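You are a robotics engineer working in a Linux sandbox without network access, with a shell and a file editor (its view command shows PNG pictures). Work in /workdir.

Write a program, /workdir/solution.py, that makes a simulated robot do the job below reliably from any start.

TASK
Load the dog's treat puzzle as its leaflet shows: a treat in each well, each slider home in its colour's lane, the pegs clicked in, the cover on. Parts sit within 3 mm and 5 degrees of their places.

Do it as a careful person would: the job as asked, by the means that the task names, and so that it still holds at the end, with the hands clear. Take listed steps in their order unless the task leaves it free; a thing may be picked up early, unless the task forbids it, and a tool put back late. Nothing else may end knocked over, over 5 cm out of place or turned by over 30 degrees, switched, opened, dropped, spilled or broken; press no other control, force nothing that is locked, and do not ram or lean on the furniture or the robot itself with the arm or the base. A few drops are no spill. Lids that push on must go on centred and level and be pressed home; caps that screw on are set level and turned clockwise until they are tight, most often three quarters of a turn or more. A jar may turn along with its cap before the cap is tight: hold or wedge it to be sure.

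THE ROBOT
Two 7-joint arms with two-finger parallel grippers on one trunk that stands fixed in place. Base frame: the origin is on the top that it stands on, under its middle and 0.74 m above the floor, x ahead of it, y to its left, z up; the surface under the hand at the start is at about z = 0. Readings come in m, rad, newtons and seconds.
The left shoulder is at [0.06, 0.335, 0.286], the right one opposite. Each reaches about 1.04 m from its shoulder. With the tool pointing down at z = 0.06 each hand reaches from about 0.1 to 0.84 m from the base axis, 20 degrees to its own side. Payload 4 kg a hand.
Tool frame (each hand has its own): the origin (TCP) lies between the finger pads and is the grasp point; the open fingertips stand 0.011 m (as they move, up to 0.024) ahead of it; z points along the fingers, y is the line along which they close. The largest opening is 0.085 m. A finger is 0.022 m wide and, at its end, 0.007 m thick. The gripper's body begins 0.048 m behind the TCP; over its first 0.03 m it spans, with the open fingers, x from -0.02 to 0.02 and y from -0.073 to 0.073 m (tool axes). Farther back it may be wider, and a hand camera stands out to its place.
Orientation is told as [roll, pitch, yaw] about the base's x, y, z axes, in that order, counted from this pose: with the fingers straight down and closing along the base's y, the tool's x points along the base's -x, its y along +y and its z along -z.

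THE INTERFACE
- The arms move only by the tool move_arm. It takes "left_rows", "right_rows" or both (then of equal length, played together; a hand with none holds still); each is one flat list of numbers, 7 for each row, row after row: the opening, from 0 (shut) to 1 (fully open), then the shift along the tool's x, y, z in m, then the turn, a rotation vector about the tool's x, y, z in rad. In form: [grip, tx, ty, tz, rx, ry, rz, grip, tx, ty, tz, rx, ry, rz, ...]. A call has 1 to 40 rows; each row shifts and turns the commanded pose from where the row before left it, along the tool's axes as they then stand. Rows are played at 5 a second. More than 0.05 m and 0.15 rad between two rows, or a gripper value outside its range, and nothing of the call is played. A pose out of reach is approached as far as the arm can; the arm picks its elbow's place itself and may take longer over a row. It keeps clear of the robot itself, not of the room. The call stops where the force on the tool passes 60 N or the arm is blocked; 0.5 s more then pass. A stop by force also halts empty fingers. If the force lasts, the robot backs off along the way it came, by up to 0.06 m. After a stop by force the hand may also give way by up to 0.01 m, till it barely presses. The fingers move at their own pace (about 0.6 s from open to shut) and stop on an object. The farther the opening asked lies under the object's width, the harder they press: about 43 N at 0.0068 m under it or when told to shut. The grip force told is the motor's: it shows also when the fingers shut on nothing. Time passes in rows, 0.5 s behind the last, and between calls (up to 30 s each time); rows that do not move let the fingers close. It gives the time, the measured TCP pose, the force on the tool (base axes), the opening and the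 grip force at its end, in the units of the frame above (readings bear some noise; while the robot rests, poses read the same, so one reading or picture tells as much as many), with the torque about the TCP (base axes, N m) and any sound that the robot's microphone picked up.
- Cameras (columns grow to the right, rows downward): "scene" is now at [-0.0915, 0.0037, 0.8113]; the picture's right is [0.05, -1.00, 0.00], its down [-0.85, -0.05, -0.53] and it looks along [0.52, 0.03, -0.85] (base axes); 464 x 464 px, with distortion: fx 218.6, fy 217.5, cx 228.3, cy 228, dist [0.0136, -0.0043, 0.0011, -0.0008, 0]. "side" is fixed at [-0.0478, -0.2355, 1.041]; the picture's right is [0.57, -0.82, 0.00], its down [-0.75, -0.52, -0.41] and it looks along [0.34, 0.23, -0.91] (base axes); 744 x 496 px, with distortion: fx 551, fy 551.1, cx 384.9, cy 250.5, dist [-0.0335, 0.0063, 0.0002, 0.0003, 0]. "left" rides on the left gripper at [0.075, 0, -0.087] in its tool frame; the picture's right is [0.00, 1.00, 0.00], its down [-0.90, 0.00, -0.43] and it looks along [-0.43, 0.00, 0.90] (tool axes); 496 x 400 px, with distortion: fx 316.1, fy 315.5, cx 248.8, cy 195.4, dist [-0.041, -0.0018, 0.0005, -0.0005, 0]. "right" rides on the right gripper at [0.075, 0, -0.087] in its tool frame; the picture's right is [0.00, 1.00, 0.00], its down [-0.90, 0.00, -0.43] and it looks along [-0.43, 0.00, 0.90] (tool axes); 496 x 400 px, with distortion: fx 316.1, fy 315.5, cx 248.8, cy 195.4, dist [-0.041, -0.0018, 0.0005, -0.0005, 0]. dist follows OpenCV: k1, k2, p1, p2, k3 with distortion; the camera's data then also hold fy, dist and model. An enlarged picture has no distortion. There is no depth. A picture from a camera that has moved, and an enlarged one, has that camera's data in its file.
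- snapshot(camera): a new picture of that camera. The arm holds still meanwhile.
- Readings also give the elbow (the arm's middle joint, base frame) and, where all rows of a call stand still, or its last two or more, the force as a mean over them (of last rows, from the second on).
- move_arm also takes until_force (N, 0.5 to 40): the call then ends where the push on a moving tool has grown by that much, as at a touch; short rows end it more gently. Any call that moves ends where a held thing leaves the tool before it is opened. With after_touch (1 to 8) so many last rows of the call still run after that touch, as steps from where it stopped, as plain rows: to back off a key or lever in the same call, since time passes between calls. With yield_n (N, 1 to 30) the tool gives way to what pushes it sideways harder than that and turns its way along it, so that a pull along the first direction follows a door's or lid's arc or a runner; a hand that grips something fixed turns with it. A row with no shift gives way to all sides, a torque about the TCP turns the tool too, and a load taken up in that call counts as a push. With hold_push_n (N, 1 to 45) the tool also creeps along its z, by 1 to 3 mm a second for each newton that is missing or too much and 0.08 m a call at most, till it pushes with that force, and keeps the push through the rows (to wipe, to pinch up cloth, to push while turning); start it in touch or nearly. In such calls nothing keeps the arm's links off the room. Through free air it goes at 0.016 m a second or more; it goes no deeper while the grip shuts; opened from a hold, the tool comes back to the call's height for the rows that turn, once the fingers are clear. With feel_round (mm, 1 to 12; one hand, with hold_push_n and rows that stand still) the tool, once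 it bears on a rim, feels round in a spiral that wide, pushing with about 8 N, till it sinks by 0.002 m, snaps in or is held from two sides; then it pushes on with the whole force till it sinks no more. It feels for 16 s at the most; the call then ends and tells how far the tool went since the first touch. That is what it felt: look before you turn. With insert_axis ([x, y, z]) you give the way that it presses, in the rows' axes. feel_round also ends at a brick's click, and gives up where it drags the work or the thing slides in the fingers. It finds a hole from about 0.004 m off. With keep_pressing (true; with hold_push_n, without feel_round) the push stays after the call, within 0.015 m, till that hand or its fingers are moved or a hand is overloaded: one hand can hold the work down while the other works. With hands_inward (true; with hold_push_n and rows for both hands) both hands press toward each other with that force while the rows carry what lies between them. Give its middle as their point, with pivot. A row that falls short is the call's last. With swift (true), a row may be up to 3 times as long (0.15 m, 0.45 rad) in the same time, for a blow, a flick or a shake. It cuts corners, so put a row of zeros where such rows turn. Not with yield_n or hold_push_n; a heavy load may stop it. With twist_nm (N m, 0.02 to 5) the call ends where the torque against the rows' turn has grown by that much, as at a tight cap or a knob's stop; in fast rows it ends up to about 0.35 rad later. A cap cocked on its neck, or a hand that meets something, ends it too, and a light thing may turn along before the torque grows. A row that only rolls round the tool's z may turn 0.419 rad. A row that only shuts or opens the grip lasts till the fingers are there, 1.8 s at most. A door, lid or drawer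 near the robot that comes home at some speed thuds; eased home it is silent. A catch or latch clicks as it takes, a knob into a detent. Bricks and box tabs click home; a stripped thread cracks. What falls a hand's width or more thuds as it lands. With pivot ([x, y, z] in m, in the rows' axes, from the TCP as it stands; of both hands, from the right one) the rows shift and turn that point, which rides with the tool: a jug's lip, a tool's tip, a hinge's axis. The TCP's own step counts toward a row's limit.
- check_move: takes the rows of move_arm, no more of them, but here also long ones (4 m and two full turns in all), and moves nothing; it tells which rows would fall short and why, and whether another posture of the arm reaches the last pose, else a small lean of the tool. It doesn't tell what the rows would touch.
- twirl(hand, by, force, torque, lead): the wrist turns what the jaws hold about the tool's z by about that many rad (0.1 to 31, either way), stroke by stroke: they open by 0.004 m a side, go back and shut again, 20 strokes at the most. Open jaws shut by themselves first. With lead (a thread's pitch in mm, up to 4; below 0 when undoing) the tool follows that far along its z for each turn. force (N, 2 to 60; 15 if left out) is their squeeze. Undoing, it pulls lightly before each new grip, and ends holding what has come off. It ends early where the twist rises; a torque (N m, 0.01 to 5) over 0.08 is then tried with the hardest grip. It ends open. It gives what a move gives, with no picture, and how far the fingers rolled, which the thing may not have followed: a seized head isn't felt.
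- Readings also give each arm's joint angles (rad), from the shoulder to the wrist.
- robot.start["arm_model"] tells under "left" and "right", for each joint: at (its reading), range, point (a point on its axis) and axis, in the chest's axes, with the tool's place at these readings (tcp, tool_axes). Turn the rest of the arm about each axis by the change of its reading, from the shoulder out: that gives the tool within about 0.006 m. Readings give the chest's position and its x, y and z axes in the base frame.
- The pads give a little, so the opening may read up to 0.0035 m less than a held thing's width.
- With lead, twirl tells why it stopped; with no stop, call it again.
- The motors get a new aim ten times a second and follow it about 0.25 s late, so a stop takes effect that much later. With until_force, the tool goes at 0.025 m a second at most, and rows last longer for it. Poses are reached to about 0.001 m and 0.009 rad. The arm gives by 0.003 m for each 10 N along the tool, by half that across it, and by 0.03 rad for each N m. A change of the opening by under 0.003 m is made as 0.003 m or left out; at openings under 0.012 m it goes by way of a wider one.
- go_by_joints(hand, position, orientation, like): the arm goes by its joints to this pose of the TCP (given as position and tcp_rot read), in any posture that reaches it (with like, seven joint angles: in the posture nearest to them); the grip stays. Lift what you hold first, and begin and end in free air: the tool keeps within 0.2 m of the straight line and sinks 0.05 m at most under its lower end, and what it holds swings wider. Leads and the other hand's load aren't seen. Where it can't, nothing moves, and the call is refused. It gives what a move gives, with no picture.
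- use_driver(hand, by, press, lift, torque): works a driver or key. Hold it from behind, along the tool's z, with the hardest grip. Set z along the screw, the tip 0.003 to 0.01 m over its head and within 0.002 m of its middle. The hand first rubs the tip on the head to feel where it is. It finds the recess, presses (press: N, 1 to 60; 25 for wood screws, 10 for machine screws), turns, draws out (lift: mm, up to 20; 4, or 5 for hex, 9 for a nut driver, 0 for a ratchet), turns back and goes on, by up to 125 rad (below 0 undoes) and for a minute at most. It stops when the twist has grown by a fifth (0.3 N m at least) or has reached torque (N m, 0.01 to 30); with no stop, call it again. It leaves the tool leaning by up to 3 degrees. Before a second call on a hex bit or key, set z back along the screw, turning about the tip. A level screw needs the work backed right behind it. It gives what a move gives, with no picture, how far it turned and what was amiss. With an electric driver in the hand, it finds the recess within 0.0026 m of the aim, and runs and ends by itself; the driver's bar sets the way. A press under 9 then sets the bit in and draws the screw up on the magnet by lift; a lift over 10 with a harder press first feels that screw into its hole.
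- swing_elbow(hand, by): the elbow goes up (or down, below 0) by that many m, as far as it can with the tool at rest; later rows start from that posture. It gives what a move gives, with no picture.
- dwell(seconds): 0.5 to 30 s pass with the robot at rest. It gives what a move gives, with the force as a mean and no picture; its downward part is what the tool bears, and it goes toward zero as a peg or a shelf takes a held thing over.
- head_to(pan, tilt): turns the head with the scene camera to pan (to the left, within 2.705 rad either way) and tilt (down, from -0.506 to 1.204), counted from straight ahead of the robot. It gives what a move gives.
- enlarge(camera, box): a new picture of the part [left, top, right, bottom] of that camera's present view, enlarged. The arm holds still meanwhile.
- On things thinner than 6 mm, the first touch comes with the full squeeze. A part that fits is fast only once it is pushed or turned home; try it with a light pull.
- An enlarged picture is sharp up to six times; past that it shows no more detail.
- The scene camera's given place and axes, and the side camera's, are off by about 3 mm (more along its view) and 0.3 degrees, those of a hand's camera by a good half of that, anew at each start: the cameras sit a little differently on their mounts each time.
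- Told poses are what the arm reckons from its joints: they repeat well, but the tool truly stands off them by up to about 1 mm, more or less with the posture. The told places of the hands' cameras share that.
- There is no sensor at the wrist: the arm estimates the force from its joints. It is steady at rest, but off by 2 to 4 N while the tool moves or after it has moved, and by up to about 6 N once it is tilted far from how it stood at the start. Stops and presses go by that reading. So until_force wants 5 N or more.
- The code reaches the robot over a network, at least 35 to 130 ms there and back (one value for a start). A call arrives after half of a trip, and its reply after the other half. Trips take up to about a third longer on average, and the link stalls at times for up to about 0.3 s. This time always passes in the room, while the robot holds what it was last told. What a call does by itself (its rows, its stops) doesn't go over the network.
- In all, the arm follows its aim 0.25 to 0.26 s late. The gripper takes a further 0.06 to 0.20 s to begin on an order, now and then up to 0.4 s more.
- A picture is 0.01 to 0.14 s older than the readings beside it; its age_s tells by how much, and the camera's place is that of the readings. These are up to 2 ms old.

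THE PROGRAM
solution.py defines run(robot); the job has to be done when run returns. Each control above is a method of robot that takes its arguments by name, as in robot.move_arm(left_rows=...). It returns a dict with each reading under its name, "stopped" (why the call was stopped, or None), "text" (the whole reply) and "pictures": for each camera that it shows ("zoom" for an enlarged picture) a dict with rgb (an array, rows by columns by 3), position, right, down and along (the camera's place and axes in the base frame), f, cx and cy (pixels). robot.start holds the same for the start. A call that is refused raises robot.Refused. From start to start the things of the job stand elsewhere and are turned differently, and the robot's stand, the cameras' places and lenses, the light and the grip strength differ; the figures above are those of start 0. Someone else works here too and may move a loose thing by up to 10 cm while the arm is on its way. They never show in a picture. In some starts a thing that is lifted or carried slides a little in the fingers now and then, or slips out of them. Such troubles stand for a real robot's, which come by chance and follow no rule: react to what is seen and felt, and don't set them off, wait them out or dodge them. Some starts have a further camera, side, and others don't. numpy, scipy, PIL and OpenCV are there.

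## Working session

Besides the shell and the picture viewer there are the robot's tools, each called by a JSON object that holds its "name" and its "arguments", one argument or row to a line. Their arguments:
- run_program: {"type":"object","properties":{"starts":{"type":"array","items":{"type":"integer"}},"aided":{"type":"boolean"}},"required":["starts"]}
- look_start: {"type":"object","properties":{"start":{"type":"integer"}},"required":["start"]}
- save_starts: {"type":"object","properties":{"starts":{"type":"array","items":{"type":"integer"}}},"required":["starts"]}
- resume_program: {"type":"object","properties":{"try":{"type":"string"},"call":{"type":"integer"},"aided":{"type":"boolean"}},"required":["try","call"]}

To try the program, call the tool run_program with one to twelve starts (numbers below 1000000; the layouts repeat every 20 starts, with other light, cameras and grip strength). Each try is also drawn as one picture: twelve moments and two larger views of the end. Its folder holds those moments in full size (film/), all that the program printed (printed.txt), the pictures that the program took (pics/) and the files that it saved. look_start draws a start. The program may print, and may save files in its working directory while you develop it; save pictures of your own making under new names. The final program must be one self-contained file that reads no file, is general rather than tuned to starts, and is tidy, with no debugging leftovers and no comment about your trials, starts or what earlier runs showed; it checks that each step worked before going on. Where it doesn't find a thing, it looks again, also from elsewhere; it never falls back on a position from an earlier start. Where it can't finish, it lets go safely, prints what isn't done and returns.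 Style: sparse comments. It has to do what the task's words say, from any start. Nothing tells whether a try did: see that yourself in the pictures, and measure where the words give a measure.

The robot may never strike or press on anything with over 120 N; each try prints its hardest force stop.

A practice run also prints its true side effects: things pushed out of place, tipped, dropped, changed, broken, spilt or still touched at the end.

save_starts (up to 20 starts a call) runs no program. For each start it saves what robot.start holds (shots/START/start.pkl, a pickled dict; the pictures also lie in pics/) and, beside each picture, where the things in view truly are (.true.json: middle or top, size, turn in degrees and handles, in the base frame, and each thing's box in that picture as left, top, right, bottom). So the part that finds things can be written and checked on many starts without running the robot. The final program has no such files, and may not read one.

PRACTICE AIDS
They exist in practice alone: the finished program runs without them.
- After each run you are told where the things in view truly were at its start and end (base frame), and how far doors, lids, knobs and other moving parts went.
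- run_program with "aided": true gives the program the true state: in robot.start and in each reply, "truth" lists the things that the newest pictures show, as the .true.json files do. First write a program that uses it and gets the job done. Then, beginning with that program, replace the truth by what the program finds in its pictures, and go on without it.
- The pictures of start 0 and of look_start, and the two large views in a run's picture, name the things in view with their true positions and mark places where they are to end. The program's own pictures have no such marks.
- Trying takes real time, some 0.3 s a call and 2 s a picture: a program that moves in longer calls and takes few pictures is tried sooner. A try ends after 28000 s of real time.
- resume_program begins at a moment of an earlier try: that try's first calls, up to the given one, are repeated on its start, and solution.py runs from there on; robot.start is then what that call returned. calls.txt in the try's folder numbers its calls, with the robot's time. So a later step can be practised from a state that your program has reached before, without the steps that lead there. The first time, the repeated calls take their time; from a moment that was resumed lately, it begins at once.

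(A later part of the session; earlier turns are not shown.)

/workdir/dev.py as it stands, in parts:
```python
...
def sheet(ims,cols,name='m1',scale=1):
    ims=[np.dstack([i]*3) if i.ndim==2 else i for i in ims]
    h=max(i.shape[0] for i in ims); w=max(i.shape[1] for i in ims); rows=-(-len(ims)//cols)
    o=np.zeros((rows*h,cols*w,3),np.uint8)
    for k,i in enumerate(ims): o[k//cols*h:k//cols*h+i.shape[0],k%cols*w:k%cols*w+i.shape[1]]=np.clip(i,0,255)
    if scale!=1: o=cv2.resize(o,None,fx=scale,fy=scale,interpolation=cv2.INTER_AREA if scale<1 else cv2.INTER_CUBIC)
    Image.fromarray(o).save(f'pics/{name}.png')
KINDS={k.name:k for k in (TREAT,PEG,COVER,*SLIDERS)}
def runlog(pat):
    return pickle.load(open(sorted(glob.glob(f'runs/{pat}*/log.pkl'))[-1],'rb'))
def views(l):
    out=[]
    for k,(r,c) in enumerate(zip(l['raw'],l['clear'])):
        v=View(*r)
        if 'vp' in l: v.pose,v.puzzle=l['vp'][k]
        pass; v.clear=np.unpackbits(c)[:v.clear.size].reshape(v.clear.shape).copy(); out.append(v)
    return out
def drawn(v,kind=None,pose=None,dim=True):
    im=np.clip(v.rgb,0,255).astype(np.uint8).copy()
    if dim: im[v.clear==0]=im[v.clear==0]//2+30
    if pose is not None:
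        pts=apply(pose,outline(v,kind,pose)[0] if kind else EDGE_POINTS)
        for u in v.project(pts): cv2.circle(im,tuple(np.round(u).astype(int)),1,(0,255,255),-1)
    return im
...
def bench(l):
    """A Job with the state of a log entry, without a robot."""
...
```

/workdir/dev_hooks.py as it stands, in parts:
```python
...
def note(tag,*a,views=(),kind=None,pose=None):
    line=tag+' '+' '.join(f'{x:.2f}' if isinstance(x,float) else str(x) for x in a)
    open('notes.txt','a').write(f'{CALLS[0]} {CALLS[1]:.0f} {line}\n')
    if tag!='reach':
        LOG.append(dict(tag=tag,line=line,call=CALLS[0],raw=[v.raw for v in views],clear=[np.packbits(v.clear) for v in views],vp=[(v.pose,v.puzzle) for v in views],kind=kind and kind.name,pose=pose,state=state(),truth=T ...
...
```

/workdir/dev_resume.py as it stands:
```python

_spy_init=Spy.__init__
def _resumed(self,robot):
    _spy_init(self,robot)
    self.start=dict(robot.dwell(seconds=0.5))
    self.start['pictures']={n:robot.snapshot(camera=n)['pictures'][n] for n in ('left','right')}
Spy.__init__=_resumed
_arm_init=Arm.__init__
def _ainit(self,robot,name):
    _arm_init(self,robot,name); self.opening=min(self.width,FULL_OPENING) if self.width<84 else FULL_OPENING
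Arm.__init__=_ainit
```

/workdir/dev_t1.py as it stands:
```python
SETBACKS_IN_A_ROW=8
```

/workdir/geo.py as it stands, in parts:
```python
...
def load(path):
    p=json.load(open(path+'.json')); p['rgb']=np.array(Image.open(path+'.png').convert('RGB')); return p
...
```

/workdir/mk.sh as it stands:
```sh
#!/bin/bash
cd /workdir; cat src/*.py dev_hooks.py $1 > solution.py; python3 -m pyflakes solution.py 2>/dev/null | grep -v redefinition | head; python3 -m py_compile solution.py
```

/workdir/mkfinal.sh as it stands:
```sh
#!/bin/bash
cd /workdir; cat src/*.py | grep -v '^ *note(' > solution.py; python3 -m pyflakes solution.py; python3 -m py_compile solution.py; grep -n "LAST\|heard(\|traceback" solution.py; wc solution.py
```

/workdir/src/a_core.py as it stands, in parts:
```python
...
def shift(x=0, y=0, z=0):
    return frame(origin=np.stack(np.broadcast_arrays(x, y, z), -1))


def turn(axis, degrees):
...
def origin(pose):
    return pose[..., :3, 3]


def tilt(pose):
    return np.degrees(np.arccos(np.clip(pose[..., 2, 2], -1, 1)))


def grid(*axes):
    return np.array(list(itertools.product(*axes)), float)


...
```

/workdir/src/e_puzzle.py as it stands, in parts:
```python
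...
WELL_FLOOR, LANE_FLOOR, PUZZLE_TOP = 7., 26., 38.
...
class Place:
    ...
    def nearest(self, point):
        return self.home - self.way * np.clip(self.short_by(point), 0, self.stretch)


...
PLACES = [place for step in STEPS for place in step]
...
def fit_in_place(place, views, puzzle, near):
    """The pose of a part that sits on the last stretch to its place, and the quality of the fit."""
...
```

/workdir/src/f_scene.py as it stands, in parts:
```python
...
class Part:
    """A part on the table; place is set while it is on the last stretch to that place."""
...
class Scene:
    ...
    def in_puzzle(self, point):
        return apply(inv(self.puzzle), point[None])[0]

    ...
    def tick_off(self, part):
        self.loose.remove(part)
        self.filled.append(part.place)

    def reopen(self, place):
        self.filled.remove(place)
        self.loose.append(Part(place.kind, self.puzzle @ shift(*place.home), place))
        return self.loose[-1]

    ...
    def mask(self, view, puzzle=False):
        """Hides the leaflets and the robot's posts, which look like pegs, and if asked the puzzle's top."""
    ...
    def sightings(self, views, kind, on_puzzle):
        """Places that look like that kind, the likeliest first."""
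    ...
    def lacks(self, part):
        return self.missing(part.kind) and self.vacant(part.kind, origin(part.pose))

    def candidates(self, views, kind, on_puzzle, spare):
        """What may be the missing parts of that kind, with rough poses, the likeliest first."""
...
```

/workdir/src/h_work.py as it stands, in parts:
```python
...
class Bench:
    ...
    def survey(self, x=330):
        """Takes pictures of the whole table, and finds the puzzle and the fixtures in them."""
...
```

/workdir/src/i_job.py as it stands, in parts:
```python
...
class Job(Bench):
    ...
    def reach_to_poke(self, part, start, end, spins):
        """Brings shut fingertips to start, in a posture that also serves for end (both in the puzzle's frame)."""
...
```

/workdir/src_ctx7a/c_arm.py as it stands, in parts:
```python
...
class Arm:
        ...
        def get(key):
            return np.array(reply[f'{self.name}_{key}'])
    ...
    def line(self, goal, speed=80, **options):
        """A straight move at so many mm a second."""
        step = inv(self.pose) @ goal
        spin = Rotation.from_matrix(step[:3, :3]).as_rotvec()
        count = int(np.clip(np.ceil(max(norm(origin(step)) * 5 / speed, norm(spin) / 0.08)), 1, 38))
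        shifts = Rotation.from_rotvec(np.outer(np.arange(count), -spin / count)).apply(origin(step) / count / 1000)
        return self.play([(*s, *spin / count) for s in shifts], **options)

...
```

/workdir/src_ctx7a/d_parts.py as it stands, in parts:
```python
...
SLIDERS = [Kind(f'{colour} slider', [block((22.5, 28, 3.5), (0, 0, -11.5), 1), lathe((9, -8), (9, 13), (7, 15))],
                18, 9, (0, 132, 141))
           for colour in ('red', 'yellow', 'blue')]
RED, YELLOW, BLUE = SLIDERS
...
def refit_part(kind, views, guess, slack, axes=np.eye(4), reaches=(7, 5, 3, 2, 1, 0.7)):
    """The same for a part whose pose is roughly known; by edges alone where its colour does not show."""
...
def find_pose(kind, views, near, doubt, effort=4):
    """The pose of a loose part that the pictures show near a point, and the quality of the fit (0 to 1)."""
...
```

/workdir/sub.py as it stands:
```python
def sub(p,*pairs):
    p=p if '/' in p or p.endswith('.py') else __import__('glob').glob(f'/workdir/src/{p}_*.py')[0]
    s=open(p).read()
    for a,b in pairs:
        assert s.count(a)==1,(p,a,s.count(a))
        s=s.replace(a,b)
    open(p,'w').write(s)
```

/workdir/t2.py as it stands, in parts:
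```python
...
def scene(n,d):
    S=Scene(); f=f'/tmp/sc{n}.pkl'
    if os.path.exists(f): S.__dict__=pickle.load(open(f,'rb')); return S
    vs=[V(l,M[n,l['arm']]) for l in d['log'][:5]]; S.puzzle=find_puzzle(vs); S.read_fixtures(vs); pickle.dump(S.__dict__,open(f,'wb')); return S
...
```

```bash
cd /workdir; export OMP_NUM_THREADS=1; ./mk.sh dev_t1.py
```

```text
(no output)
```

{"name": "run_program", "arguments": {
  "starts": [110,111,112,113,114,115],
  "aided": true
}}

```text
start 110: the program ran to its end; ended at 1501 s after 758 calls; force stops 0; side effects: none; picture: runs/028_start110/film.png
truly, at the start (base frame, m): treat puzzle middle [0.249, -0.142, 0.019], turned 28.0 degrees; round dog treat middle [0.407, 0.204, 0.018], turned -20.0 degrees; round dog treat middle [0.172, 0.189, 0.013], turned 26.0 degrees; round dog treat middle [0.215, 0.142, 0.018], turned -16.0 degrees; round dog treat middle [0.317, 0.062, 0.018], turned -28.0 degrees; red slider middle [0.219, -0.538, 0.025], turned -100.0 degrees; yellow slider middle [0.312, -0.344, 0.025], turned 88.0 degrees; blue slider middle [0.22, -0.398, 0.025], turned -24.0 degrees; round cover middle [0.33, -0.541, 0.035], turned 47.0 degrees; locking peg middle [0.275, 0.245, 0.021], turned 132.0 degrees; locking peg middle [0.321, 0.136, 0.021], turned 166.0 degrees; locking peg middle [0.441, 0.129, 0.011], turned -1.0 degrees; treat puzzle leaflet middle [0.55, 0.108, 0.133], turned -90.0 degrees; oil lamp leaflet middle [0.569, -0.4, 0.133], turned -90.0 degrees; treat board middle [0.301, 0.149, 0.012], turned -90.0 degrees; slider board middle [0.253, -0.456, 0.005], turned -82.0 degrees
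truly, at the end (base frame, m): treat puzzle middle [0.249, -0.141, 0.019], turned 28.0 degrees; round dog treat middle [0.256, -0.089, 0.015], turned 167.0 degrees; round dog treat middle [0.313, -0.058, 0.015], turned -27.0 degrees; round dog treat middle [0.147, -0.146, 0.015], turned -107.0 degrees; round dog treat middle [0.201, -0.116, 0.015], turned -77.0 degrees; red slider middle [0.146, -0.145, 0.041], turned 28.0 degrees; yellow slider middle [0.2, -0.117, 0.041], turned -152.0 degrees; blue slider middle [0.255, -0.087, 0.041], turned 28.0 degrees; round cover middle [0.313, -0.058, 0.051], turned 145.0 degrees; locking peg middle [0.166, -0.184, 0.036], turned 3.0 degrees; locking peg middle [0.276, -0.126, 0.036], turned 23.0 degrees; locking peg middle [0.221, -0.155, 0.036], turned 131.0 degrees; slider board middle [0.253, -0.456, 0.005], turned -82.0 degrees; oil lamp leaflet middle [0.569, -0.4, 0.133], turned -90.0 degrees; treat board middle [0.301, 0.149, 0.012], turned -90.0 degrees; treat puzzle leaflet middle [0.55, 0.108, 0.133], turned -90.0 degrees
Setback: the treat is not where it was
The puzzle is loaded.

start 111: the program ran to its end; ended at 1785 s after 897 calls; force stops 0; side effects: none; picture: runs/028_start111/film.png
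truly, at the start (base frame, m): treat puzzle middle [0.241, 0.062, 0.019], turned 6.0 degrees; round dog treat middle [0.242, 0.457, 0.013], turned 177.0 degrees; round dog treat middle [0.304, 0.419, 0.018], turned 66.0 degrees; round dog treat middle [0.15, 0.438, 0.013], turned -90.0 degrees; round dog treat middle [0.195, 0.272, 0.018], turned 89.0 degrees; red slider middle [0.418, -0.33, 0.023], turned 29.0 degrees; yellow slider middle [0.393, -0.193, 0.025], turned 114.0 degrees; blue slider middle [0.227, -0.208, 0.025], turned 55.0 degrees; round cover middle [0.258, -0.332, 0.035], turned 111.0 degrees; locking peg middle [0.211, 0.329, 0.021], turned 171.0 degrees; locking peg middle [0.336, 0.226, 0.021], turned -125.0 degrees; locking peg middle [0.377, 0.286, 0.021], turned -67.0 degrees; oil lamp leaflet middle [0.569, -0.2, 0.133], turned -90.0 degrees; treat puzzle leaflet middle [0.545, 0.331, 0.133], turned -97.0 degrees; slider board middle [0.295, -0.231, 0.005], turned -95.0 degrees; treat board middle [0.278, 0.33, 0.012], turned -94.0 degrees
truly, at the end (base frame, m): treat puzzle middle [0.241, 0.064, 0.019], turned 6.0 degrees; round dog treat middle [0.267, 0.109, 0.015], turned 128.0 degrees; round dog treat middle [0.206, 0.104, 0.015], turned 167.0 degrees; round dog treat middle [0.331, 0.118, 0.015], turned -50.0 degrees; round dog treat middle [0.143, 0.097, 0.015], turned 80.0 degrees; red slider middle [0.144, 0.098, 0.041], turned 6.0 degrees; yellow slider middle [0.206, 0.105, 0.041], turned -174.0 degrees; blue slider middle [0.267, 0.111, 0.041], turned 6.0 degrees; round cover middle [0.331, 0.117, 0.051], turned 93.0 degrees; locking peg middle [0.149, 0.055, 0.036], turned 2.0 degrees; locking peg middle [0.211, 0.061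, 0.036], turned 17.0 degrees; locking peg middle [0.272, 0.068, 0.036], turned -125.0 degrees; treat puzzle leaflet middle [0.545, 0.331, 0.133], turned -97.0 degrees; treat board middle [0.278, 0.33, 0.012], turned -94.0 degrees; slider board middle [0.295, -0.231, 0.005], turned -95.0 degrees; oil lamp leaflet middle [0.569, -0.2, 0.133], turned -90.0 degrees
Setback: the treat is not where it was
Setback: the treat is not gripped well
The puzzle is loaded.

start 112: the program ran to its end; ended at 1311 s after 692 calls; force stops 0; side effects: none; picture: runs/028_start112/film.png
truly, at the start (base frame, m): treat puzzle middle [0.282, 0.047, 0.019], turned -97.0 degrees; round dog treat middle [0.283, 0.225, 0.018], turned -130.0 degrees; round dog treat middle [0.428, 0.276, 0.008], turned -122.0 degrees; round dog treat middle [0.197, 0.371, 0.018], turned 25.0 degrees; round dog treat middle [0.268, 0.444, 0.013], turned -109.0 degrees; red slider middle [0.16, -0.339, 0.021], turned 180.0 degrees; yellow slider middle [0.413, -0.164, 0.024], turned -100.0 degrees; blue slider middle [0.247, -0.177, 0.025], turned -51.0 degrees; round cover middle [0.327, -0.283, 0.035], turned 84.0 degrees; locking peg middle [0.455, 0.387, 0.011], turned 136.0 degrees; locking peg middle [0.212, 0.218, 0.021], turned 15.0 degrees; locking peg middle [0.265, 0.305, 0.021], turned 61.0 degrees; treat puzzle leaflet middle [0.568, 0.308, 0.133], turned -91.0 degrees; treat board middle [0.295, 0.325, 0.012], turned -90.0 degrees; oil lamp leaflet middle [0.569, -0.2, 0.133], turned -90.0 degrees; slider board middle [0.29, -0.229, 0.005], turned -87.0 degrees
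truly, at the end (base frame, m): treat puzzle middle [0.283, 0.047, 0.019], turned -97.0 degrees; round dog treat middle [0.337, 0.135, 0.015], turned 125.0 degrees; round dog treat middle [0.322, 0.01, 0.015], turned 141.0 degrees; round dog treat middle [0.331, 0.073, 0.015], turned 40.0 degrees; round dog treat middle [0.316, -0.054, 0.015], turned 92.0 degrees; red slider middle [0.337, 0.134, 0.041], turned -97.0 degrees; yellow slider middle [0.33, 0.072, 0.041], turned -97.0 degrees; blue slider middle [0.323, 0.01, 0.041], turned -97.0 degrees; round cover middle [0.315, -0.054, 0.051], turned 41.0 degrees; locking peg middle [0.28, 0.016, 0.036], turned 12.0 degrees; locking peg middle [0.287, 0.077, 0.036], turned 5.0 degrees; locking peg middle [0.294, 0.139, 0.036], turned -41.0 degrees; treat board middle [0.295, 0.325, 0.012], turned -90.0 degrees; slider board middle [0.29, -0.229, 0.005], turned -87.0 degrees; treat puzzle leaflet middle [0.568, 0.308, 0.133], turned -91.0 degrees; oil lamp leaflet middle [0.569, -0.2, 0.133], turned -90.0 degrees
The puzzle is loaded.

start 113: the program ran to its end; ended at 1533 s after 828 calls; force stops 0; side effects: none; picture: runs/028_start113/film.png
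truly, at the start (base frame, m): treat puzzle middle [0.311, -0.057, 0.019], turned 1.0 degrees; round dog treat middle [0.228, 0.195, 0.018], turned 108.0 degrees; round dog treat middle [0.394, 0.129, 0.018], turned -36.0 degrees; round dog treat middle [0.352, 0.291, 0.018], turned -145.0 degrees; round dog treat middle [0.46, 0.282, 0.013], turned -179.0 degrees; red slider middle [0.232, -0.367, 0.025], turned 145.0 degrees; yellow slider middle [0.321, -0.253, 0.025], turned -131.0 degrees; blue slider middle [0.436, -0.247, 0.023], turned -127.0 degrees; round cover middle [0.374, -0.391, 0.035], turned -179.0 degrees; locking peg middle [0.436, 0.196, 0.021], turned 177.0 degrees; locking peg middle [0.464, 0.122, 0.021], turned -157.0 degrees; locking peg middle [0.307, 0.136, 0.021], turned 158.0 degrees; treat puzzle leaflet middle [0.616, 0.173, 0.133], turned -90.0 degrees; oil lamp leaflet middle [0.619, -0.3, 0.133], turned -90.0 degrees; treat board middle [0.347, 0.199, 0.012], turned -78.0 degrees; slider board middle [0.31, -0.3, 0.005], turned -81.0 degrees
truly, at the end (base frame, m): treat puzzle middle [0.311, -0.056, 0.019], turned 1.0 degrees; round dog treat middle [0.278, -0.013, 0.015], turned 111.0 degrees; round dog treat middle [0.216, -0.016, 0.015], turned -76.0 degrees; round dog treat middle [0.342, -0.013, 0.015], turned -73.0 degrees; round dog treat middle [0.406, -0.011, 0.015], turned -151.0 degrees; red slider middle [0.217, -0.014, 0.041], turned -179.0 degrees; yellow slider middle [0.279, -0.013, 0.041], turned -179.0 degrees; blue slider middle [0.341, -0.011, 0.041], turned -179.0 degrees; round cover middle [0.406, -0.01, 0.051], turned -124.0 degrees; locking peg middle [0.342, -0.055, 0.036], turned -76.0 degrees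; locking peg middle [0.28, -0.057, 0.036], turned 13.0 degrees; locking peg middle [0.218, -0.058, 0.036], turned 59.0 degrees; slider board middle [0.31, -0.3, 0.005], turned -81.0 degrees; treat board middle [0.347, 0.199, 0.012], turned -78.0 degrees; oil lamp leaflet middle [0.619, -0.3, 0.133], turned -90.0 degrees
Setback: the red slider is not where it was
Setback: stopped (left hand): the held thing left the tool; the commanded pose is now the measured one
The puzzle is loaded.

start 114: the program ran to its end; ended at 2254 s after 1163 calls; force stops 0; side effects: none; picture: runs/028_start114/film.png
truly, at the start (base frame, m): treat puzzle middle [0.304, -0.143, 0.019], turned 92.0 degrees; round dog treat middle [0.223, 0.178, 0.018], turned 4.0 degrees; round dog treat middle [0.223, 0.128, 0.018], turned 172.0 degrees; round dog treat middle [0.244, 0.241, 0.008], turned 103.0 degrees; round dog treat middle [0.343, 0.043, 0.018], turned -68.0 degrees; red slider middle [0.336, -0.413, 0.025], turned -75.0 degrees; yellow slider middle [0.476, -0.492, 0.022], turned -179.0 degrees; blue slider middle [0.228, -0.475, 0.025], turned 5.0 degrees; round cover middle [0.455, -0.401, 0.031], turned -36.0 degrees; locking peg middle [0.363, 0.136, 0.021], turned 63.0 degrees; locking peg middle [0.43, 0.108, 0.021], turned -110.0 degrees; locking peg middle [0.465, 0.239, 0.011], turned 28.0 degrees; treat puzzle leaflet middle [0.595, 0.075, 0.133], turned -90.0 degrees; treat board middle [0.337, 0.121, 0.012], turned -88.0 degrees; oil lamp leaflet middle [0.619, -0.4, 0.133], turned -90.0 degrees; slider board middle [0.334, -0.473, 0.005], turned -76.0 degrees
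truly, at the end (base frame, m): treat puzzle middle [0.303, -0.143, 0.019], turned 92.0 degrees; round dog treat middle [0.261, -0.114, 0.015], turned -44.0 degrees; round dog treat middle [0.26, -0.175, 0.015], turned 153.0 degrees; round dog treat middle [0.257, -0.049, 0.015], turned 102.0 degrees; round dog treat middle [0.263, -0.24, 0.015], turned 138.0 degrees; red slider middle [0.262, -0.237, 0.041], turned -88.0 degrees; yellow slider middle [0.26, -0.175, 0.041], turned -88.0 degrees; blue slider middle [0.258, -0.113, 0.041], turned 92.0 degrees; round cover middle [0.257, -0.048, 0.051], turned 63.0 degrees; locking peg middle [0.305, -0.236, 0.036], turned -90.0 degrees; locking peg middle [0.302, -0.112, 0.036], turned 12.0 degrees; locking peg middle [0.303, -0.174, 0.036], turned -42.0 degrees; slider board middle [0.334, -0.473, 0.005], turned -76.0 degrees; oil lamp leaflet middle [0.619, -0.4, 0.133], turned -90.0 degrees; treat board middle [0.337, 0.121, 0.012], turned -88.0 degrees; treat puzzle leaflet middle [0.595, 0.075, 0.133], turned -90.0 degrees
Setback: the red slider is not where it was
Setback: the blue slider does not sit right
Setback: no blue slider is found
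Setback: no blue slider is found
Setback: no blue slider is found
Setback: no blue slider is found
Setback: the blue slider does not sit right
The puzzle is loaded.

start 115: the program ran to its end; ended at 1328 s after 709 calls; force stops 0; side effects: none; picture: runs/028_start115/film.png
truly, at the start (base frame, m): treat puzzle middle [0.315, -0.005, 0.019], turned -24.0 degrees; round dog treat middle [0.358, 0.295, 0.018], turned 120.0 degrees; round dog treat middle [0.449, 0.397, 0.013], turned 74.0 degrees; round dog treat middle [0.26, 0.186, 0.018], turned 122.0 degrees; round dog treat middle [0.353, 0.238, 0.018], turned 84.0 degrees; red slider middle [0.316, -0.3, 0.025], turned 23.0 degrees; yellow slider middle [0.215, -0.247, 0.022], turned -159.0 degrees; blue slider middle [0.463, -0.363, 0.023], turned 107.0 degrees; round cover middle [0.465, -0.243, 0.035], turned 56.0 degrees; locking peg middle [0.231, 0.376, 0.021], turned -93.0 degrees; locking peg middle [0.465, 0.252, 0.019], turned -21.0 degrees; locking peg middle [0.305, 0.379, 0.021], turned -17.0 degrees; treat puzzle leaflet middle [0.605, 0.231, 0.133], turned -92.0 degrees; treat board middle [0.339, 0.277, 0.012], turned -89.0 degrees; oil lamp leaflet middle [0.619, -0.25, 0.133], turned -90.0 degrees; slider board middle [0.343, -0.28, 0.005], turned -98.0 degrees
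truly, at the end (base frame, m): treat puzzle middle [0.315, -0.005, 0.019], turned -24.0 degrees; round dog treat middle [0.305, 0.047, 0.015], turned 87.0 degrees; round dog treat middle [0.42, -0.005, 0.015], turned -132.0 degrees; round dog treat middle [0.361, 0.022, 0.015], turned 115.0 degrees; round dog treat middle [0.247, 0.073, 0.015], turned 53.0 degrees; red slider middle [0.248, 0.074, 0.041], turned 156.0 degrees; yellow slider middle [0.305, 0.048, 0.041], turned 156.0 degrees; blue slider middle [0.361, 0.023, 0.041], turned 156.0 degrees; round cover middle [0.42, -0.005, 0.051], turned 83.0 degrees; locking peg middle [0.287, 0.008, 0.036], turned -19.0 degrees; locking peg middle [0.344, -0.017, 0.036], turned -12.0 degrees; locking peg middle [0.231, 0.034, 0.036], turned 144.0 degrees; slider board middle [0.343, -0.28, 0.005], turned -98.0 degrees; treat board middle [0.339, 0.277, 0.012], turned -89.0 degrees; oil lamp leaflet middle [0.619, -0.25, 0.133], turned -90.0 degrees
Setback: the peg slipped out
The puzzle is loaded.
```

```bash
cd /workdir; export OMP_NUM_THREADS=1; grep -n "blue\|SETBACK\|slid\|down " runs/028_start114/notes.txt | sed -n '/plan the blue/,$p' | cut -c1-150 | head -60; python3 t39.py 028; python3 t41.py /tmp/w28.pkl 028
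```

```text
135:435 842 plan the blue slider home 1.96 2.50 False
144:454 868 down True [ 0.45 -0.09  9.35] [-0.8 -1.  -0.3] 0 0
147:459 873 down False [-0.7   0.23 -0.35] [-0.6 -1.5 -0.4] 0 0
150:469 892 inplace the blue slider home [   0.39 -101.72    0.17] 0.72 0.95
152:474 908 slid None [-0.61 -0.65 -0.82] [ 0.41  0.29 -2.1 ]
155:483 916 inplace the blue slider home [ 1.16  0.48 -0.05] 5.27 1.03
157:488 925 slid None [-0.55 -0.36  0.18] [ 2.88 -1.07 -0.7 ]
160:497 934 inplace the blue slider home [ 1.25  0.53 -0.01] 5.13 1.04
162:502 943 slid None [-1.03 -0.33 -0.02] [-0.97 -2.78 -0.2 ]
165:511 952 inplace the blue slider home [ 1.35  0.62 -0.01] 6.21 0.97
166:511 952 SETBACK the blue slider does not sit right 
174:576 1106 SETBACK no blue slider is found 
182:640 1253 SETBACK no blue slider is found 
190:704 1402 SETBACK no blue slider is found 
198:769 1561 SETBACK no blue slider is found 
207:817 1672 inplace the blue slider home [ 0.4   0.75 -0.19] 0.74 1.16
209:822 1682 slid None [-0.54  0.02 -0.12] [0.71 0.58 0.2 ]
212:831 1691 inplace the blue slider home [1.38 0.62 0.1 ] 6.33 0.97
214:836 1700 slid None [-0.51 -0.35 -0.52] [ 0.79 -0.62  1.6 ]
217:845 1708 inplace the blue slider home [ 1.34  0.55 -0.43] 6.32 0.98
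219:850 1717 slid None [-1.02 -0.15 -0.52] [ 0.76 -1.62 -0.3 ]
222:859 1726 inplace the blue slider home [ 1.2   0.8  -0.36] 6.32 0.96
223:859 1726 SETBACK the blue slider does not sit right 
232:907 1837 inplace the blue slider home [0.48 0.57 0.3 ] 0.57 1.17
234:912 1846 slid None [ 0.23  0.92 -0.62] [-0.16 -2.3  -0.9 ]
237:921 1854 inplace the blue slider home [ 0.18  0.93 -0.03] 0.89 1.14
240:928 1872 inplace the red slider home [0.58 0.43 0.33] 0.34 1.35
241:928 1872 plan the peg behind the red slider 4.26 4.99 False
249:946 1899 down False [-0.08 -0.17  2.04] [-1.5 -0.3  3.9] 0 0
252:955 1911 inplace the peg behind the red slider [-0.71 -0.39  8.82] 2.04 0.80
263:973 1936 inplace the yellow slider home [0.24 0.25 0.22] 0.26 1.49
264:973 1936 plan the peg behind the yellow slider 5.26 inf True
269:996 1976 plan the peg behind the yellow slider 0.00 1.39 False
278:1019 2019 down True [ 0.05 -1.07  7.51] [-0.7  0.6  1.3] 0 0
282:1023 2023 down True [ 0.31 -0.26  6.11] [-2.1  0.5  1.1] 0 0
285:1028 2029 down False [ 0.85 -0.92  1.65] [0.1 0.4 3.6] 1 0
288:1037 2038 inplace the peg behind the yellow slider [-0.41 -0.36  8.02] 1.82 0.88
296:1052 2064 inplace the blue slider home [0.51 0.6  0.4 ] 1.13 1.53
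297:1052 2064 plan the peg behind the blue slider 7.25 inf True
302:1073 2101 plan the peg behind the blue slider 0.00 2.00 False
312:1097 2144 down False [0.14 0.06 1.22] [ 0.6 -0.7  4.5] 0 0
315:1106 2153 inplace the peg behind the blue slider [ 0.15  0.09 11.17] 0.19 0.97
332:1135 2209 down False [0.21 0.23 0.02] [-1.3  0.3 -0.2] 0 0
028_start110 [ 0.7 -0.4]|[1. 0.](2) [0.5 0.9]|[1. 1.](2) [-0.3 -0.9]|[0. 0.](2) [-0.4 -0.1]|[-1.  0.](2)
028_start111 [-1.4 -0.4]|[-0.5  0.5](3) [-0.  -0.1]|[ 0. -0.](3) [-0.8 -1.5]|[-0.5  0. ](3) [-1.2  0.7]|[-0.5  1. ](3)
028_start112 [-1. -0.]|[-0.5  0. ](2) [-0.7  1.2]|[0. 1.](2) [ 0.9 -0.5]|[ 1. -1.](2) [0.2 1. ]|[0.5 1. ](2)
028_start113 [-1. -1.]|[0. 0.](2) [-1.   0.6]|[-0.5  1. ](2) [ 1.  -0.9]|[ 0.5 -1. ](2) [ 0.  -0.4]|[-0.5 -0.5](2)
028_start114 [-2.9 -0.9]|[-1.5 -0.5](2) [0.2 0.3]|[1. 0.](2) [-0.9 -2.3]|[ 0.  -1.5](2) [-0.8 -0.1]|[-0.  0.](2)
028_start115 [-1.3 -0.5]|[-0.5 -0. ](2) [ 0.3 -0.4]|[ 0.5 -0.5](2) [-0.4 -0.2]|[-0.5  0. ](2) [-0.5 -0.6]|[ 0.5 -1. ](2)
24 true mean [-0.45 -0.27] est mean [-0.02 -0.02] err sd [0.5  0.49]
[1.01 1.04 1.15 1.33 1.36 1.38 1.43 1.45 1.48 1.72 2.48 3.  ]
48
slope,offset est~true [0.68 0.13] sd 0.5195592556030602
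slope,offset est~true [ 0.81 -0.18] sd 0.5410994570041987
[0.33 0.34 0.34 0.47 0.52 0.52 0.53 0.6  0.6  0.67 0.67 0.74 0.74 0.85 0.93 0.93 1.01 1.01 1.05 1.06 1.06 1.16 1.26 1.3  1.34 1.34 1.4  1.45 1.55 1.59 1.81 1.81 1.91 1.91 1.92 1.97 2.27 2.91 3.74
 3.78]
```

```bash
cd /workdir; export OMP_NUM_THREADS=1; python3 - <<'E'
from dev import *
L=runlog('028_start114')
sel=[l for l in L if l['line'].startswith('inplace the blue')]
sel=[sel[1],sel[4]]+[[l for l in L if l['line'].startswith(f'inplace a treat in well {k}')][-1] for k in (1,3)]
for l in sel: print(l['call'],l['line'],[(t['name'],t['centre']) for t in l['truth'] if 'treat' in t['name'] and t['centre'][2]<0.02 and 'board' not in t['name']])
sheet([drawn(v,KINDS.get(l['kind']),l['pose']) for l in sel for v in views(l)],4,scale=0.8)
for l in L:
    if 511<l['call']<830 and l['tag'] not in ('puzzle',): print(l['call'],l['line'][:100])
E
```

```text
483 inplace the blue slider home [ 1.16  0.48 -0.05] 5.27 1.03 [('treat puzzle', [0.303, -0.143, 0.019]), ('round dog treat', [0.261, -0.114, 0.015]), ('round dog treat', [0.261, -0.175, 0.015]), ('round dog treat', [0.258, -0.048, 0.015]), ('round dog treat', [0.263, -0.24, 0.015])]
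817 inplace the blue slider home [ 0.4   0.75 -0.19] 0.74 1.16 [('treat puzzle', [0.303, -0.143, 0.019]), ('round dog treat', [0.261, -0.114, 0.015]), ('round dog treat', [0.261, -0.175, 0.015]), ('round dog treat', [0.258, -0.048, 0.015]), ('round dog treat', [0.263, -0.24, 0.015])]
147 inplace a treat in well 1 [-1.5 -0.5  0. ] 0.00 1.09 [('treat puzzle', [0.304, -0.143, 0.019]), ('round dog treat', [0.223, 0.178, 0.018]), ('round dog treat', [0.223, 0.128, 0.018]), ('round dog treat', [0.244, 0.241, 0.008]), ('round dog treat', [0.263, -0.24, 0.015])]
227 inplace a treat in well 3 [ 0.  -1.5  0. ] 0.00 1.27 [('treat puzzle', [0.304, -0.143, 0.019]), ('round dog treat', [0.261, -0.114, 0.015]), ('round dog treat', [0.261, -0.175, 0.015]), ('round dog treat', [0.244, 0.241, 0.008]), ('round dog treat', [0.263, -0.24, 0.015])]
524 survey [ 303.14 -143.66    0.  ]
531 inspect cover [ 454.31 -400.95   31.13] 21.29 0.96
539 inspect peg [466.25 237.67  11.57] 90.16 0.80
545 inspect peg [434.2  106.08  21.65] 89.30 0.91
551 inspect peg [366.17 132.9   21.4 ] 90.65 0.86
564 survey [ 303.34 -143.7     0.  ]
576 survey [ 303.02 -143.32    0.  ]
576 SETBACK no blue slider is found 
589 survey [ 303.16 -143.84    0.  ]
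596 inspect cover [ 454.19 -400.98   30.98] 21.40 0.95
604 inspect peg [466.32 237.72  11.7 ] 90.23 0.78
610 inspect peg [365.97 133.35  20.98] 89.61 0.85
616 inspect peg [434.15 105.83  21.71] 90.11 0.89
628 survey [ 303.04 -143.53    0.  ]
640 survey [ 303.13 -143.7     0.  ]
640 SETBACK no blue slider is found 
653 survey [ 303.11 -144.1     0.  ]
660 inspect cover [ 454.2  -400.98   31.14] 21.45 0.95
668 inspect peg [466.36 237.78  11.29] 89.95 0.80
674 inspect peg [366.09 133.55  21.46] 88.78 0.79
680 inspect peg [434.14 105.81  21.46] 89.19 0.90
692 survey [ 303.06 -143.57    0.  ]
704 survey [ 303.01 -143.75    0.  ]
704 SETBACK no blue slider is found 
716 survey [ 303.33 -143.55    0.  ]
723 inspect cover [ 454.29 -400.82   31.21] 21.45 0.94
730 inspect peg [366.11 133.36  21.25] 89.99 0.89
736 inspect peg [434.24 105.79  21.32] 89.96 0.86
744 inspect peg [466.29 237.62  11.68] 90.08 0.82
756 survey [ 303.09 -143.71    0.  ]
769 survey [ 303.03 -143.69    0.  ]
769 SETBACK no blue slider is found 
781 survey [ 303.19 -143.63    0.  ]
788 inspect cover [ 454.43 -400.98   31.09] 21.34 0.94
796 inspect peg [466.31 237.7   11.7 ] 89.59 0.78
802 inspect peg [434.05 106.03  21.54] 89.40 0.89
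808 inspect peg [366.38 132.59  21.21] 90.72 0.79
817 inplace the blue slider home [ 0.4   0.75 -0.19] 0.74 1.16
822 slid None [-0.54  0.02 -0.12] [0.71 0.58 0.2 ]
```

View /workdir/pics/m1.png

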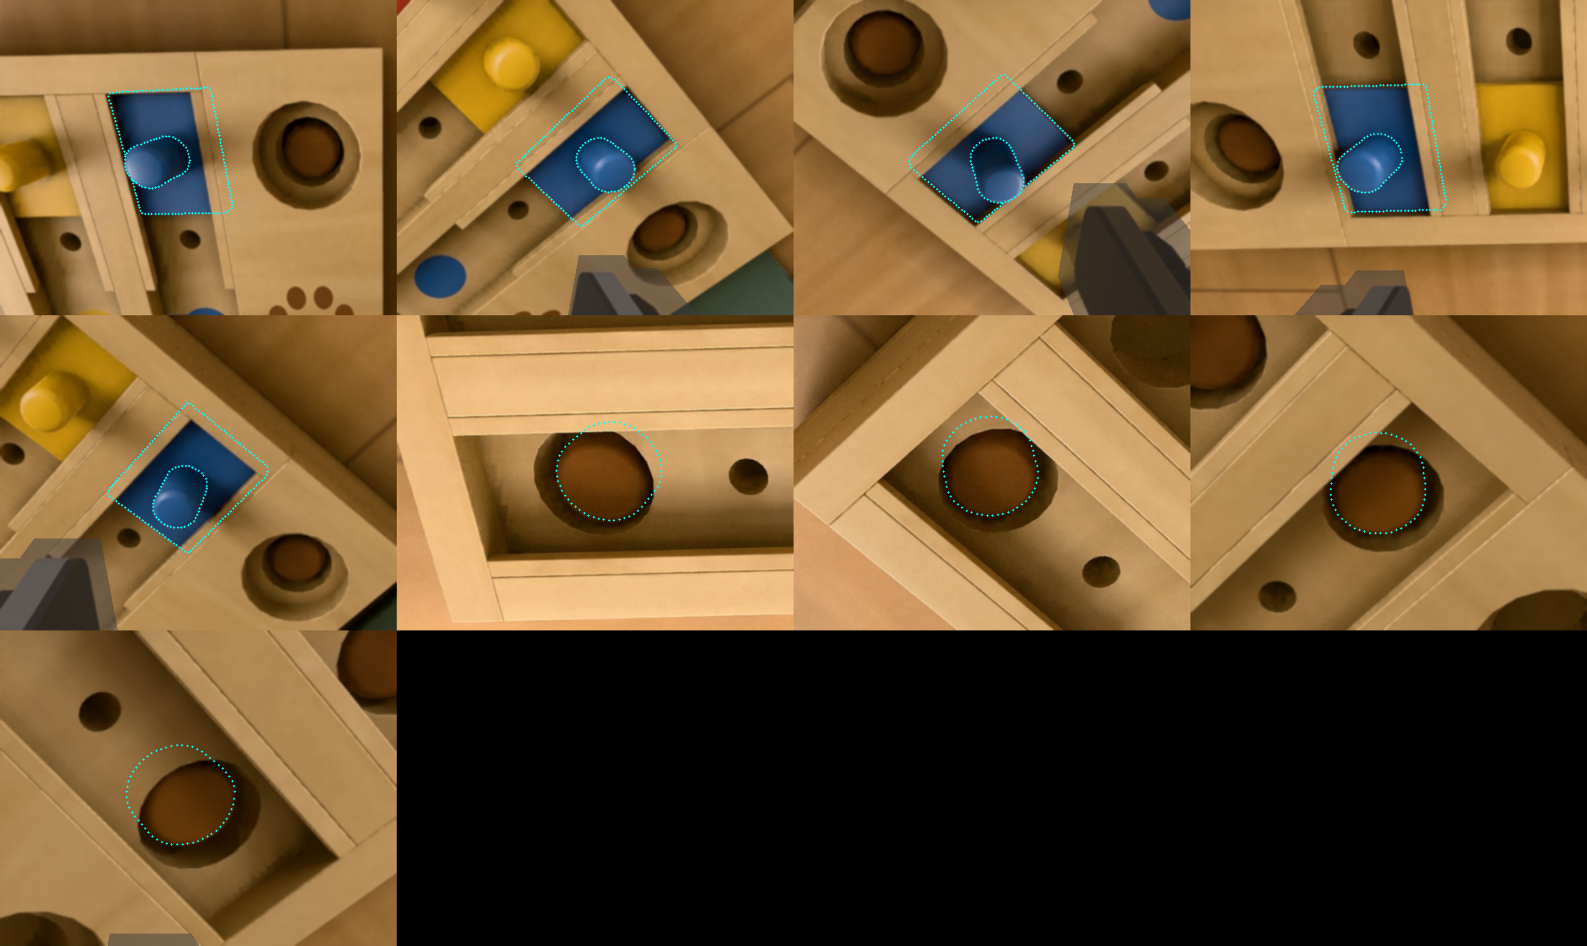

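```bash
cd /workdir; export OMP_NUM_THREADS=1; python3 - <<'E'
from dev import *
L=runlog('028_start114')
for l in [l for l in L if l['tag']=='survey' and 511<l['call']<790][::2]:
    J=bench(l); S=J.scene; vs=[S.mask(v) for v in views(l)]
    print(l['call'],'sightings',[S.in_puzzle(p).round() for p in S.sightings(vs,BLUE,True)][:4])
    print('   candidates',[(S.in_puzzle(origin(p.pose)).round(),round(tilt(p.pose)),bool(S.lacks(p))) for p in S.candidates(vs,BLUE,True,3)])
E
```

```text
524 sightings [array([31., 34., 33.]), array([30., 30., 33.])]
   candidates [(array([35., 47., 10.]), 144, False)]
576 sightings [array([30., 32., 33.]), array([30., 36., 33.])]
   candidates [(array([26., 48., 14.]), 145, False)]
628 sightings [array([31., 54., 33.]), array([30., 34., 33.])]
   candidates [(array([36., 49., 14.]), 140, False)]
653 sightings [array([31., 34., 33.]), array([31., 32., 33.])]
   candidates [(array([35., 44.,  9.]), 145, False)]
704 sightings [array([31., 34., 33.]), array([31., 32., 33.])]
   candidates [(array([36., 47., 10.]), 143, False)]
756 sightings [array([31., 34., 33.]), array([31., 34., 33.])]
   candidates [(array([36., 47., 11.]), 144, False)]
781 sightings [array([30., 34., 33.]), array([31., 54., 33.])]
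   candidates [(array([31., 49., 30.]), 0, True)]
```

```bash
cd /workdir; export OMP_NUM_THREADS=1; cat > /tmp/p5.py <<'E'
from sub import sub
sub('f',('''                try:
                    found.append(find_pose(kind, showing[:3], point, self.doubt, effort=0))
                except Retry:
                    found.append((shift(*point), 0))
''','''                pose, quality = shift(*point), 0
                with contextlib.suppress(Retry):
                    pose, quality = find_pose(kind, showing[:3], point, self.doubt, effort=0)
                # The lips of a lane hide a slider's outline, which spoils the fit.
                found.append((shift(*point) if on_puzzle and kind in SLIDERS and pose[2, 3] < LANE_FLOOR else pose, quality))
'''))
sub('h',('''        scene.loose = []
''','''        known, scene.loose = scene.loose, []
'''),
('''                for part in filter(scene.lacks, scene.candidates(views, kind, on_puzzle, 3 + attempt + self.setbacks // 2)):
''','''                parts = scene.candidates(views, kind, on_puzzle, 3 + attempt + self.setbacks // 2)
                parts += [Part(kind, part.pose) for part in known if part.kind is kind and on_puzzle]
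                for part in filter(scene.lacks, parts):
'''))
sub('e',('''    slack, slides, fits = np.r_[1.5 + 5 * np.abs(place.way), 3, 3, 2], place.kind in SLIDERS, []
''','''    slides, fits = place.kind in SLIDERS, []
    slack = (0.7, 6.5, 0.5, 0.4, 0.4, 1.5) if slides else (1.5, 1.5, 6.5, 3, 3, 2)
'''))
sub('i',('(1.9, 1.9, 2.3, 2.6)','(1.3, 1.6, 1.9, 2.4)'))
E
PYTHONPATH=. python3 /tmp/p5.py; cat > t49.py <<'E'
from dev import *
out=[]
for f in sorted(glob.glob('runs/0[12]*/log.pkl')):
    if f<'runs/019': continue
    for l in pickle.load(open(f,'rb')):
        if l['line'].startswith('inplace') and 'slider home' in l['line']:
            place=next(p for p in PLACES if p.name in l['line']); P=l['state']['puzzle']; near=origin(inv(P)@l['pose']); vs=views(l)
            pose,q=fit_in_place(place,vs,P,near); pt=origin(inv(P)@pose)
            out.append((q,norm(pt-near),tilt(pose),*(pt-place.home)))
            if q<0.85 or norm(pt-near)>1.2 or tilt(pose)>2: print(f.split('/')[1],l['line'],'->',pt-place.home,round(tilt(pose),1),round(q,2))
o=np.array(out); print(len(o)); h=o[np.abs(o[:,4])<4]; print('home',len(h),np.percentile(h,[0,5,50,95,100],axis=0))
L=runlog('028_start114')
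for l in [l for l in L if l['tag']=='survey' and 511<l['call']<600][::2]:
    J=bench(l); S=J.scene; vs=[S.mask(v) for v in views(l)]
    print('   candidates',[(S.in_puzzle(origin(p.pose)).round(),round(tilt(p.pose)),bool(S.lacks(p))) for p in S.candidates(vs,BLUE,True,3)])
E
python3 t49.py
```

```text
020_start94 inplace the yellow slider home [   0.34 -100.48    6.01] 16.33 0.00 -> [  -0.22 -102.55    0.32] 0.6 0.63
020_start94 inplace the yellow slider home [   0.28 -100.56    5.67] 16.16 0.00 -> [  1.76 -78.69   0.98] 0.3 0.28
027_start109 inplace the red slider home [ 1.94 -0.9   2.29] 9.10 0.71 -> [ -0.09 -20.97   0.16] 0.2 1.07
028_start111 inplace the red slider home [  -0.05 -102.62   -0.32] 1.63 0.80 -> [   0.04 -102.44   -0.27] 1.0 0.83
189
home 109 [[ 0.9   0.    0.01 -0.89  0.1  -0.52]
 [ 1.08  0.01  0.05 -0.56  0.22 -0.13]
 [ 1.31  0.06  0.23  0.11  0.62  0.22]
 [ 1.68  0.59  0.7   0.6   0.97  0.71]
 [ 1.79  0.91  0.9   0.72  1.21  0.95]]
   candidates [(array([31., 34., 33.]), 0, True)]
   candidates [(array([30., 32., 33.]), 0, True)]
```

```bash
cd /workdir; export OMP_NUM_THREADS=1; cat > t50.py <<'E'
from dev import *
out=[]
for f in sorted(glob.glob('runs/0[12]*/log.pkl')):
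    if f<'runs/017': continue
    for l in pickle.load(open(f,'rb')):
        if l['line'].startswith('inplace') and 'slider home' in l['line'] and not f.startswith('runs/027'):
            place=next(p for p in PLACES if p.name in l['line']); P=l['state']['puzzle']; near=origin(inv(P)@l['pose']); vs=views(l)
            tr=[t for t in l['truth'] or [] if t['name']==place.kind.name]
            good=bool(tr) and tr[0]['centre'][2]==0.041 and tr[0]['tilt']<2
            F=[]
            for g in np.unique([place.nearest(near+s*place.way) for s in range(-32,33,8)],axis=0):
                pose,q=refit_part(place.kind,vs,P@shift(*g),(0.7,6.5,0.5,0.4,0.4,1.5),P); pt=origin(inv(P)@pose)
                F.append((q,norm(pt-near),norm(pt-place.nearest(pt)),tilt(pose)))
            out.append((f.split('/')[1],good,tr and (tr[0]['centre'][2],tr[0]['tilt']),np.array(F)))
for name,score in (('raw',lambda F:F[:,0]*(F[:,2]<3)),('penal',lambda F:(F[:,0]-0.04*F[:,3]-0.1*F[:,2])*(F[:,2]<3))):
    G=[(r,F) for r,g,_,F in out if g]
    print(name,len(G),'true',np.sort([score(F)[F[:,1]<2].max(initial=0) for r,F in G])[:8],'wrong',np.sort([score(F)[F[:,1]>=2].max(initial=0) for r,F in G])[-8:],'margin',np.sort([score(F)[F[:,1]<2].max(initial=0)-score(F)[F[:,1]>=2].max(initial=0) for r,F in G])[:5])
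    print('   not seated',[(r,t,score(F).max().round(2)) for r,g,t,F in out if not g])
E
python3 t50.py
```

```text
raw 262 true [0.89 0.89 0.91 0.93 0.94 0.95 0.95 0.96] wrong [0.63 0.63 0.64 0.66 0.66 0.67 0.68 0.73] margin [0.34 0.36 0.36 0.38 0.4 ]
   not seated [('020_start94', (0.047, 17), np.float64(0.69)), ('020_start94', (0.047, 17), np.float64(0.49))]
penal 262 true [0.79 0.83 0.84 0.84 0.86 0.86 0.87 0.89] wrong [0.56 0.56 0.58 0.59 0.61 0.63 0.63 0.68] margin [0.31 0.34 0.34 0.37 0.37]
   not seated [('020_start94', (0.047, 17), np.float64(0.63)), ('020_start94', (0.047, 17), np.float64(0.28))]
```

```bash
cd /workdir; export OMP_NUM_THREADS=1; cat > /tmp/p6.py <<'E'
from sub import sub
sub('e',('''        aside = norm(point - place.nearest(point))
        fits.append((pose, (quality - slides * (0.04 * tilt(pose) + 0.1 * aside)) * (aside < 3 and tilt(pose) < 12)))
''','''        fits.append((pose, quality * (norm(point - place.nearest(point)) < 3 and tilt(pose) < 12)))
'''))
sub('h',('if quality > 0.55:','if quality > (0.78 if kind in SLIDERS else 0.55):'))
E
PYTHONPATH=. python3 /tmp/p6.py; sed -n '/^def fit_in_place/,$p' src/e_puzzle.py; sed -n '/def find_in_place/,$p' src/h_work.py
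cat > dev_x5.py <<'E'
SETBACKS_IN_A_ROW=8
_confirm=Job.confirm; PULLS={PLACES[4]:60,PLACES[5]:5,PLACES[6]:28}
def _sabotaged(self,place):
    if place in PULLS:
        by=PULLS.pop(place); part=self.scene.reopen(place)
        roll,pitch,yaw=grid((0,8,-8),(0,),(90,-90)).T
        arm,end=self.reach_to_poke(part,place.home+[0,24,8],place.home+[0,20-by,8],turn('z',yaw)@turn('y',pitch)@turn('x',roll))
        arm.line(end,25,until_force=25); arm.line(shift(*4*self.scene.puzzle[:3,1])@arm.pose,25); arm.line(shift(z=45)@arm.pose)
        self.scene.tick_off(part); note('SAB pulled',place.name,by)
    _confirm(self,place)
Job.confirm=_sabotaged
_wake=Job.wake
def _prefilled(self):
    _wake(self); self.survey(); self.scene.filled=PLACES[:6]
Job.wake=_prefilled
E
./mk.sh "dev_resume.py dev_x5.py"
```

```text
def fit_in_place(place, views, puzzle, near):
    """The pose of a part that sits on the last stretch to its place, and the quality of the fit."""
    if place.kind is TREAT:
        return fit_in_well(place, views, puzzle)
    slides, fits = place.kind in SLIDERS, []
    slack = (0.7, 6.5, 0.5, 0.4, 0.4, 1.5) if slides else (1.5, 1.5, 6.5, 3, 3, 2)
    for guess in np.unique([place.nearest(near + slides * step * place.way) for step in range(-32, 33, 8)], axis=0):
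        pose, quality = refit_part(place.kind, views, puzzle @ shift(*guess), slack, puzzle)
        point = origin(inv(puzzle) @ pose)
        fits.append((pose, quality * (norm(point - place.nearest(point)) < 3 and tilt(pose) < 12)))
    return max(fits, key=lambda fit: fit[1])
    def find_in_place(self, part, views):
        """If the part is on the last stretch to a place, measures it there and gives the fit's quality."""
        scene, kind = self.scene, part.kind
        near, part.place = scene.in_puzzle(origin(part.pose)), None
        for place in PLACES:
            if place.kind is kind and place not in scene.filled and norm((place.nearest(near) - near)[:2]) < 12:
                pose, quality = fit_in_place(place, views, scene.puzzle, near)
                note('inplace', place.name, scene.in_puzzle(origin(pose)) - place.home, tilt(pose), quality, views=views, kind=kind, pose=pose)
                if quality > (0.78 if kind in SLIDERS else 0.55):
                    part.pose, part.place = pose, place
                    return quality
                if kind is TREAT:
                    raise Retry('the well is empty')
        return 0

    def inspect(self, part):
        """Measures a part's pose from close by, and gives the fit's quality."""
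        scene, kind, on_puzzle = self.scene, part.kind, self.scene.on_puzzle(part)
        views = self.close_views(part, on_puzzle)
        quality = self.find_in_place(part, views)
        if quality:
            return quality
        pose, quality = find_pose(kind, views, origin(part.pose), scene.doubt)
        note('inspect', kind.name, origin(pose), tilt(pose), quality, views=views, kind=kind, pose=pose)
        if quality < (0.62 if on_puzzle else 0.5):
            raise Retry(f'the {kind.name} is not seen well')
        part.pose = scene.settle(kind, pose)
        return kind in SLIDERS and self.find_in_place(part, views) or quality

    def take_stock(self):
        """Finds every part that is not yet in its place. A poor fit counts only where no better one shows."""
        scene, kinds = self.scene, (RED, BLUE, COVER, YELLOW, PEG, TREAT)
        known, scene.loose = scene.loose, []
        for attempt, x in enumerate(np.roll((330, 260, 385), -(self.setbacks // 2))):
            views, doubtful = self.survey(x), []
            for on_puzzle, kind in itertools.product((False, True), kinds):
                parts = scene.candidates(views, kind, on_puzzle, 3 + attempt + self.setbacks // 2)
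                parts += [Part(kind, part.pose) for part in known if part.kind is kind and on_puzzle]
                for part in filter(scene.lacks, parts):
                    with contextlib.suppress(Retry):
                        quality = self.inspect(part)
                        if quality < 0.68:
                            doubtful.append((quality, part))
                        elif scene.lacks(part):
                            scene.loose.append(part)
            for _, part in sorted(doubtful, key=lambda fit: -fit[0]):
                if scene.lacks(part):
                    scene.loose.append(part)
            if not any(map(scene.missing, kinds)):
                return
```

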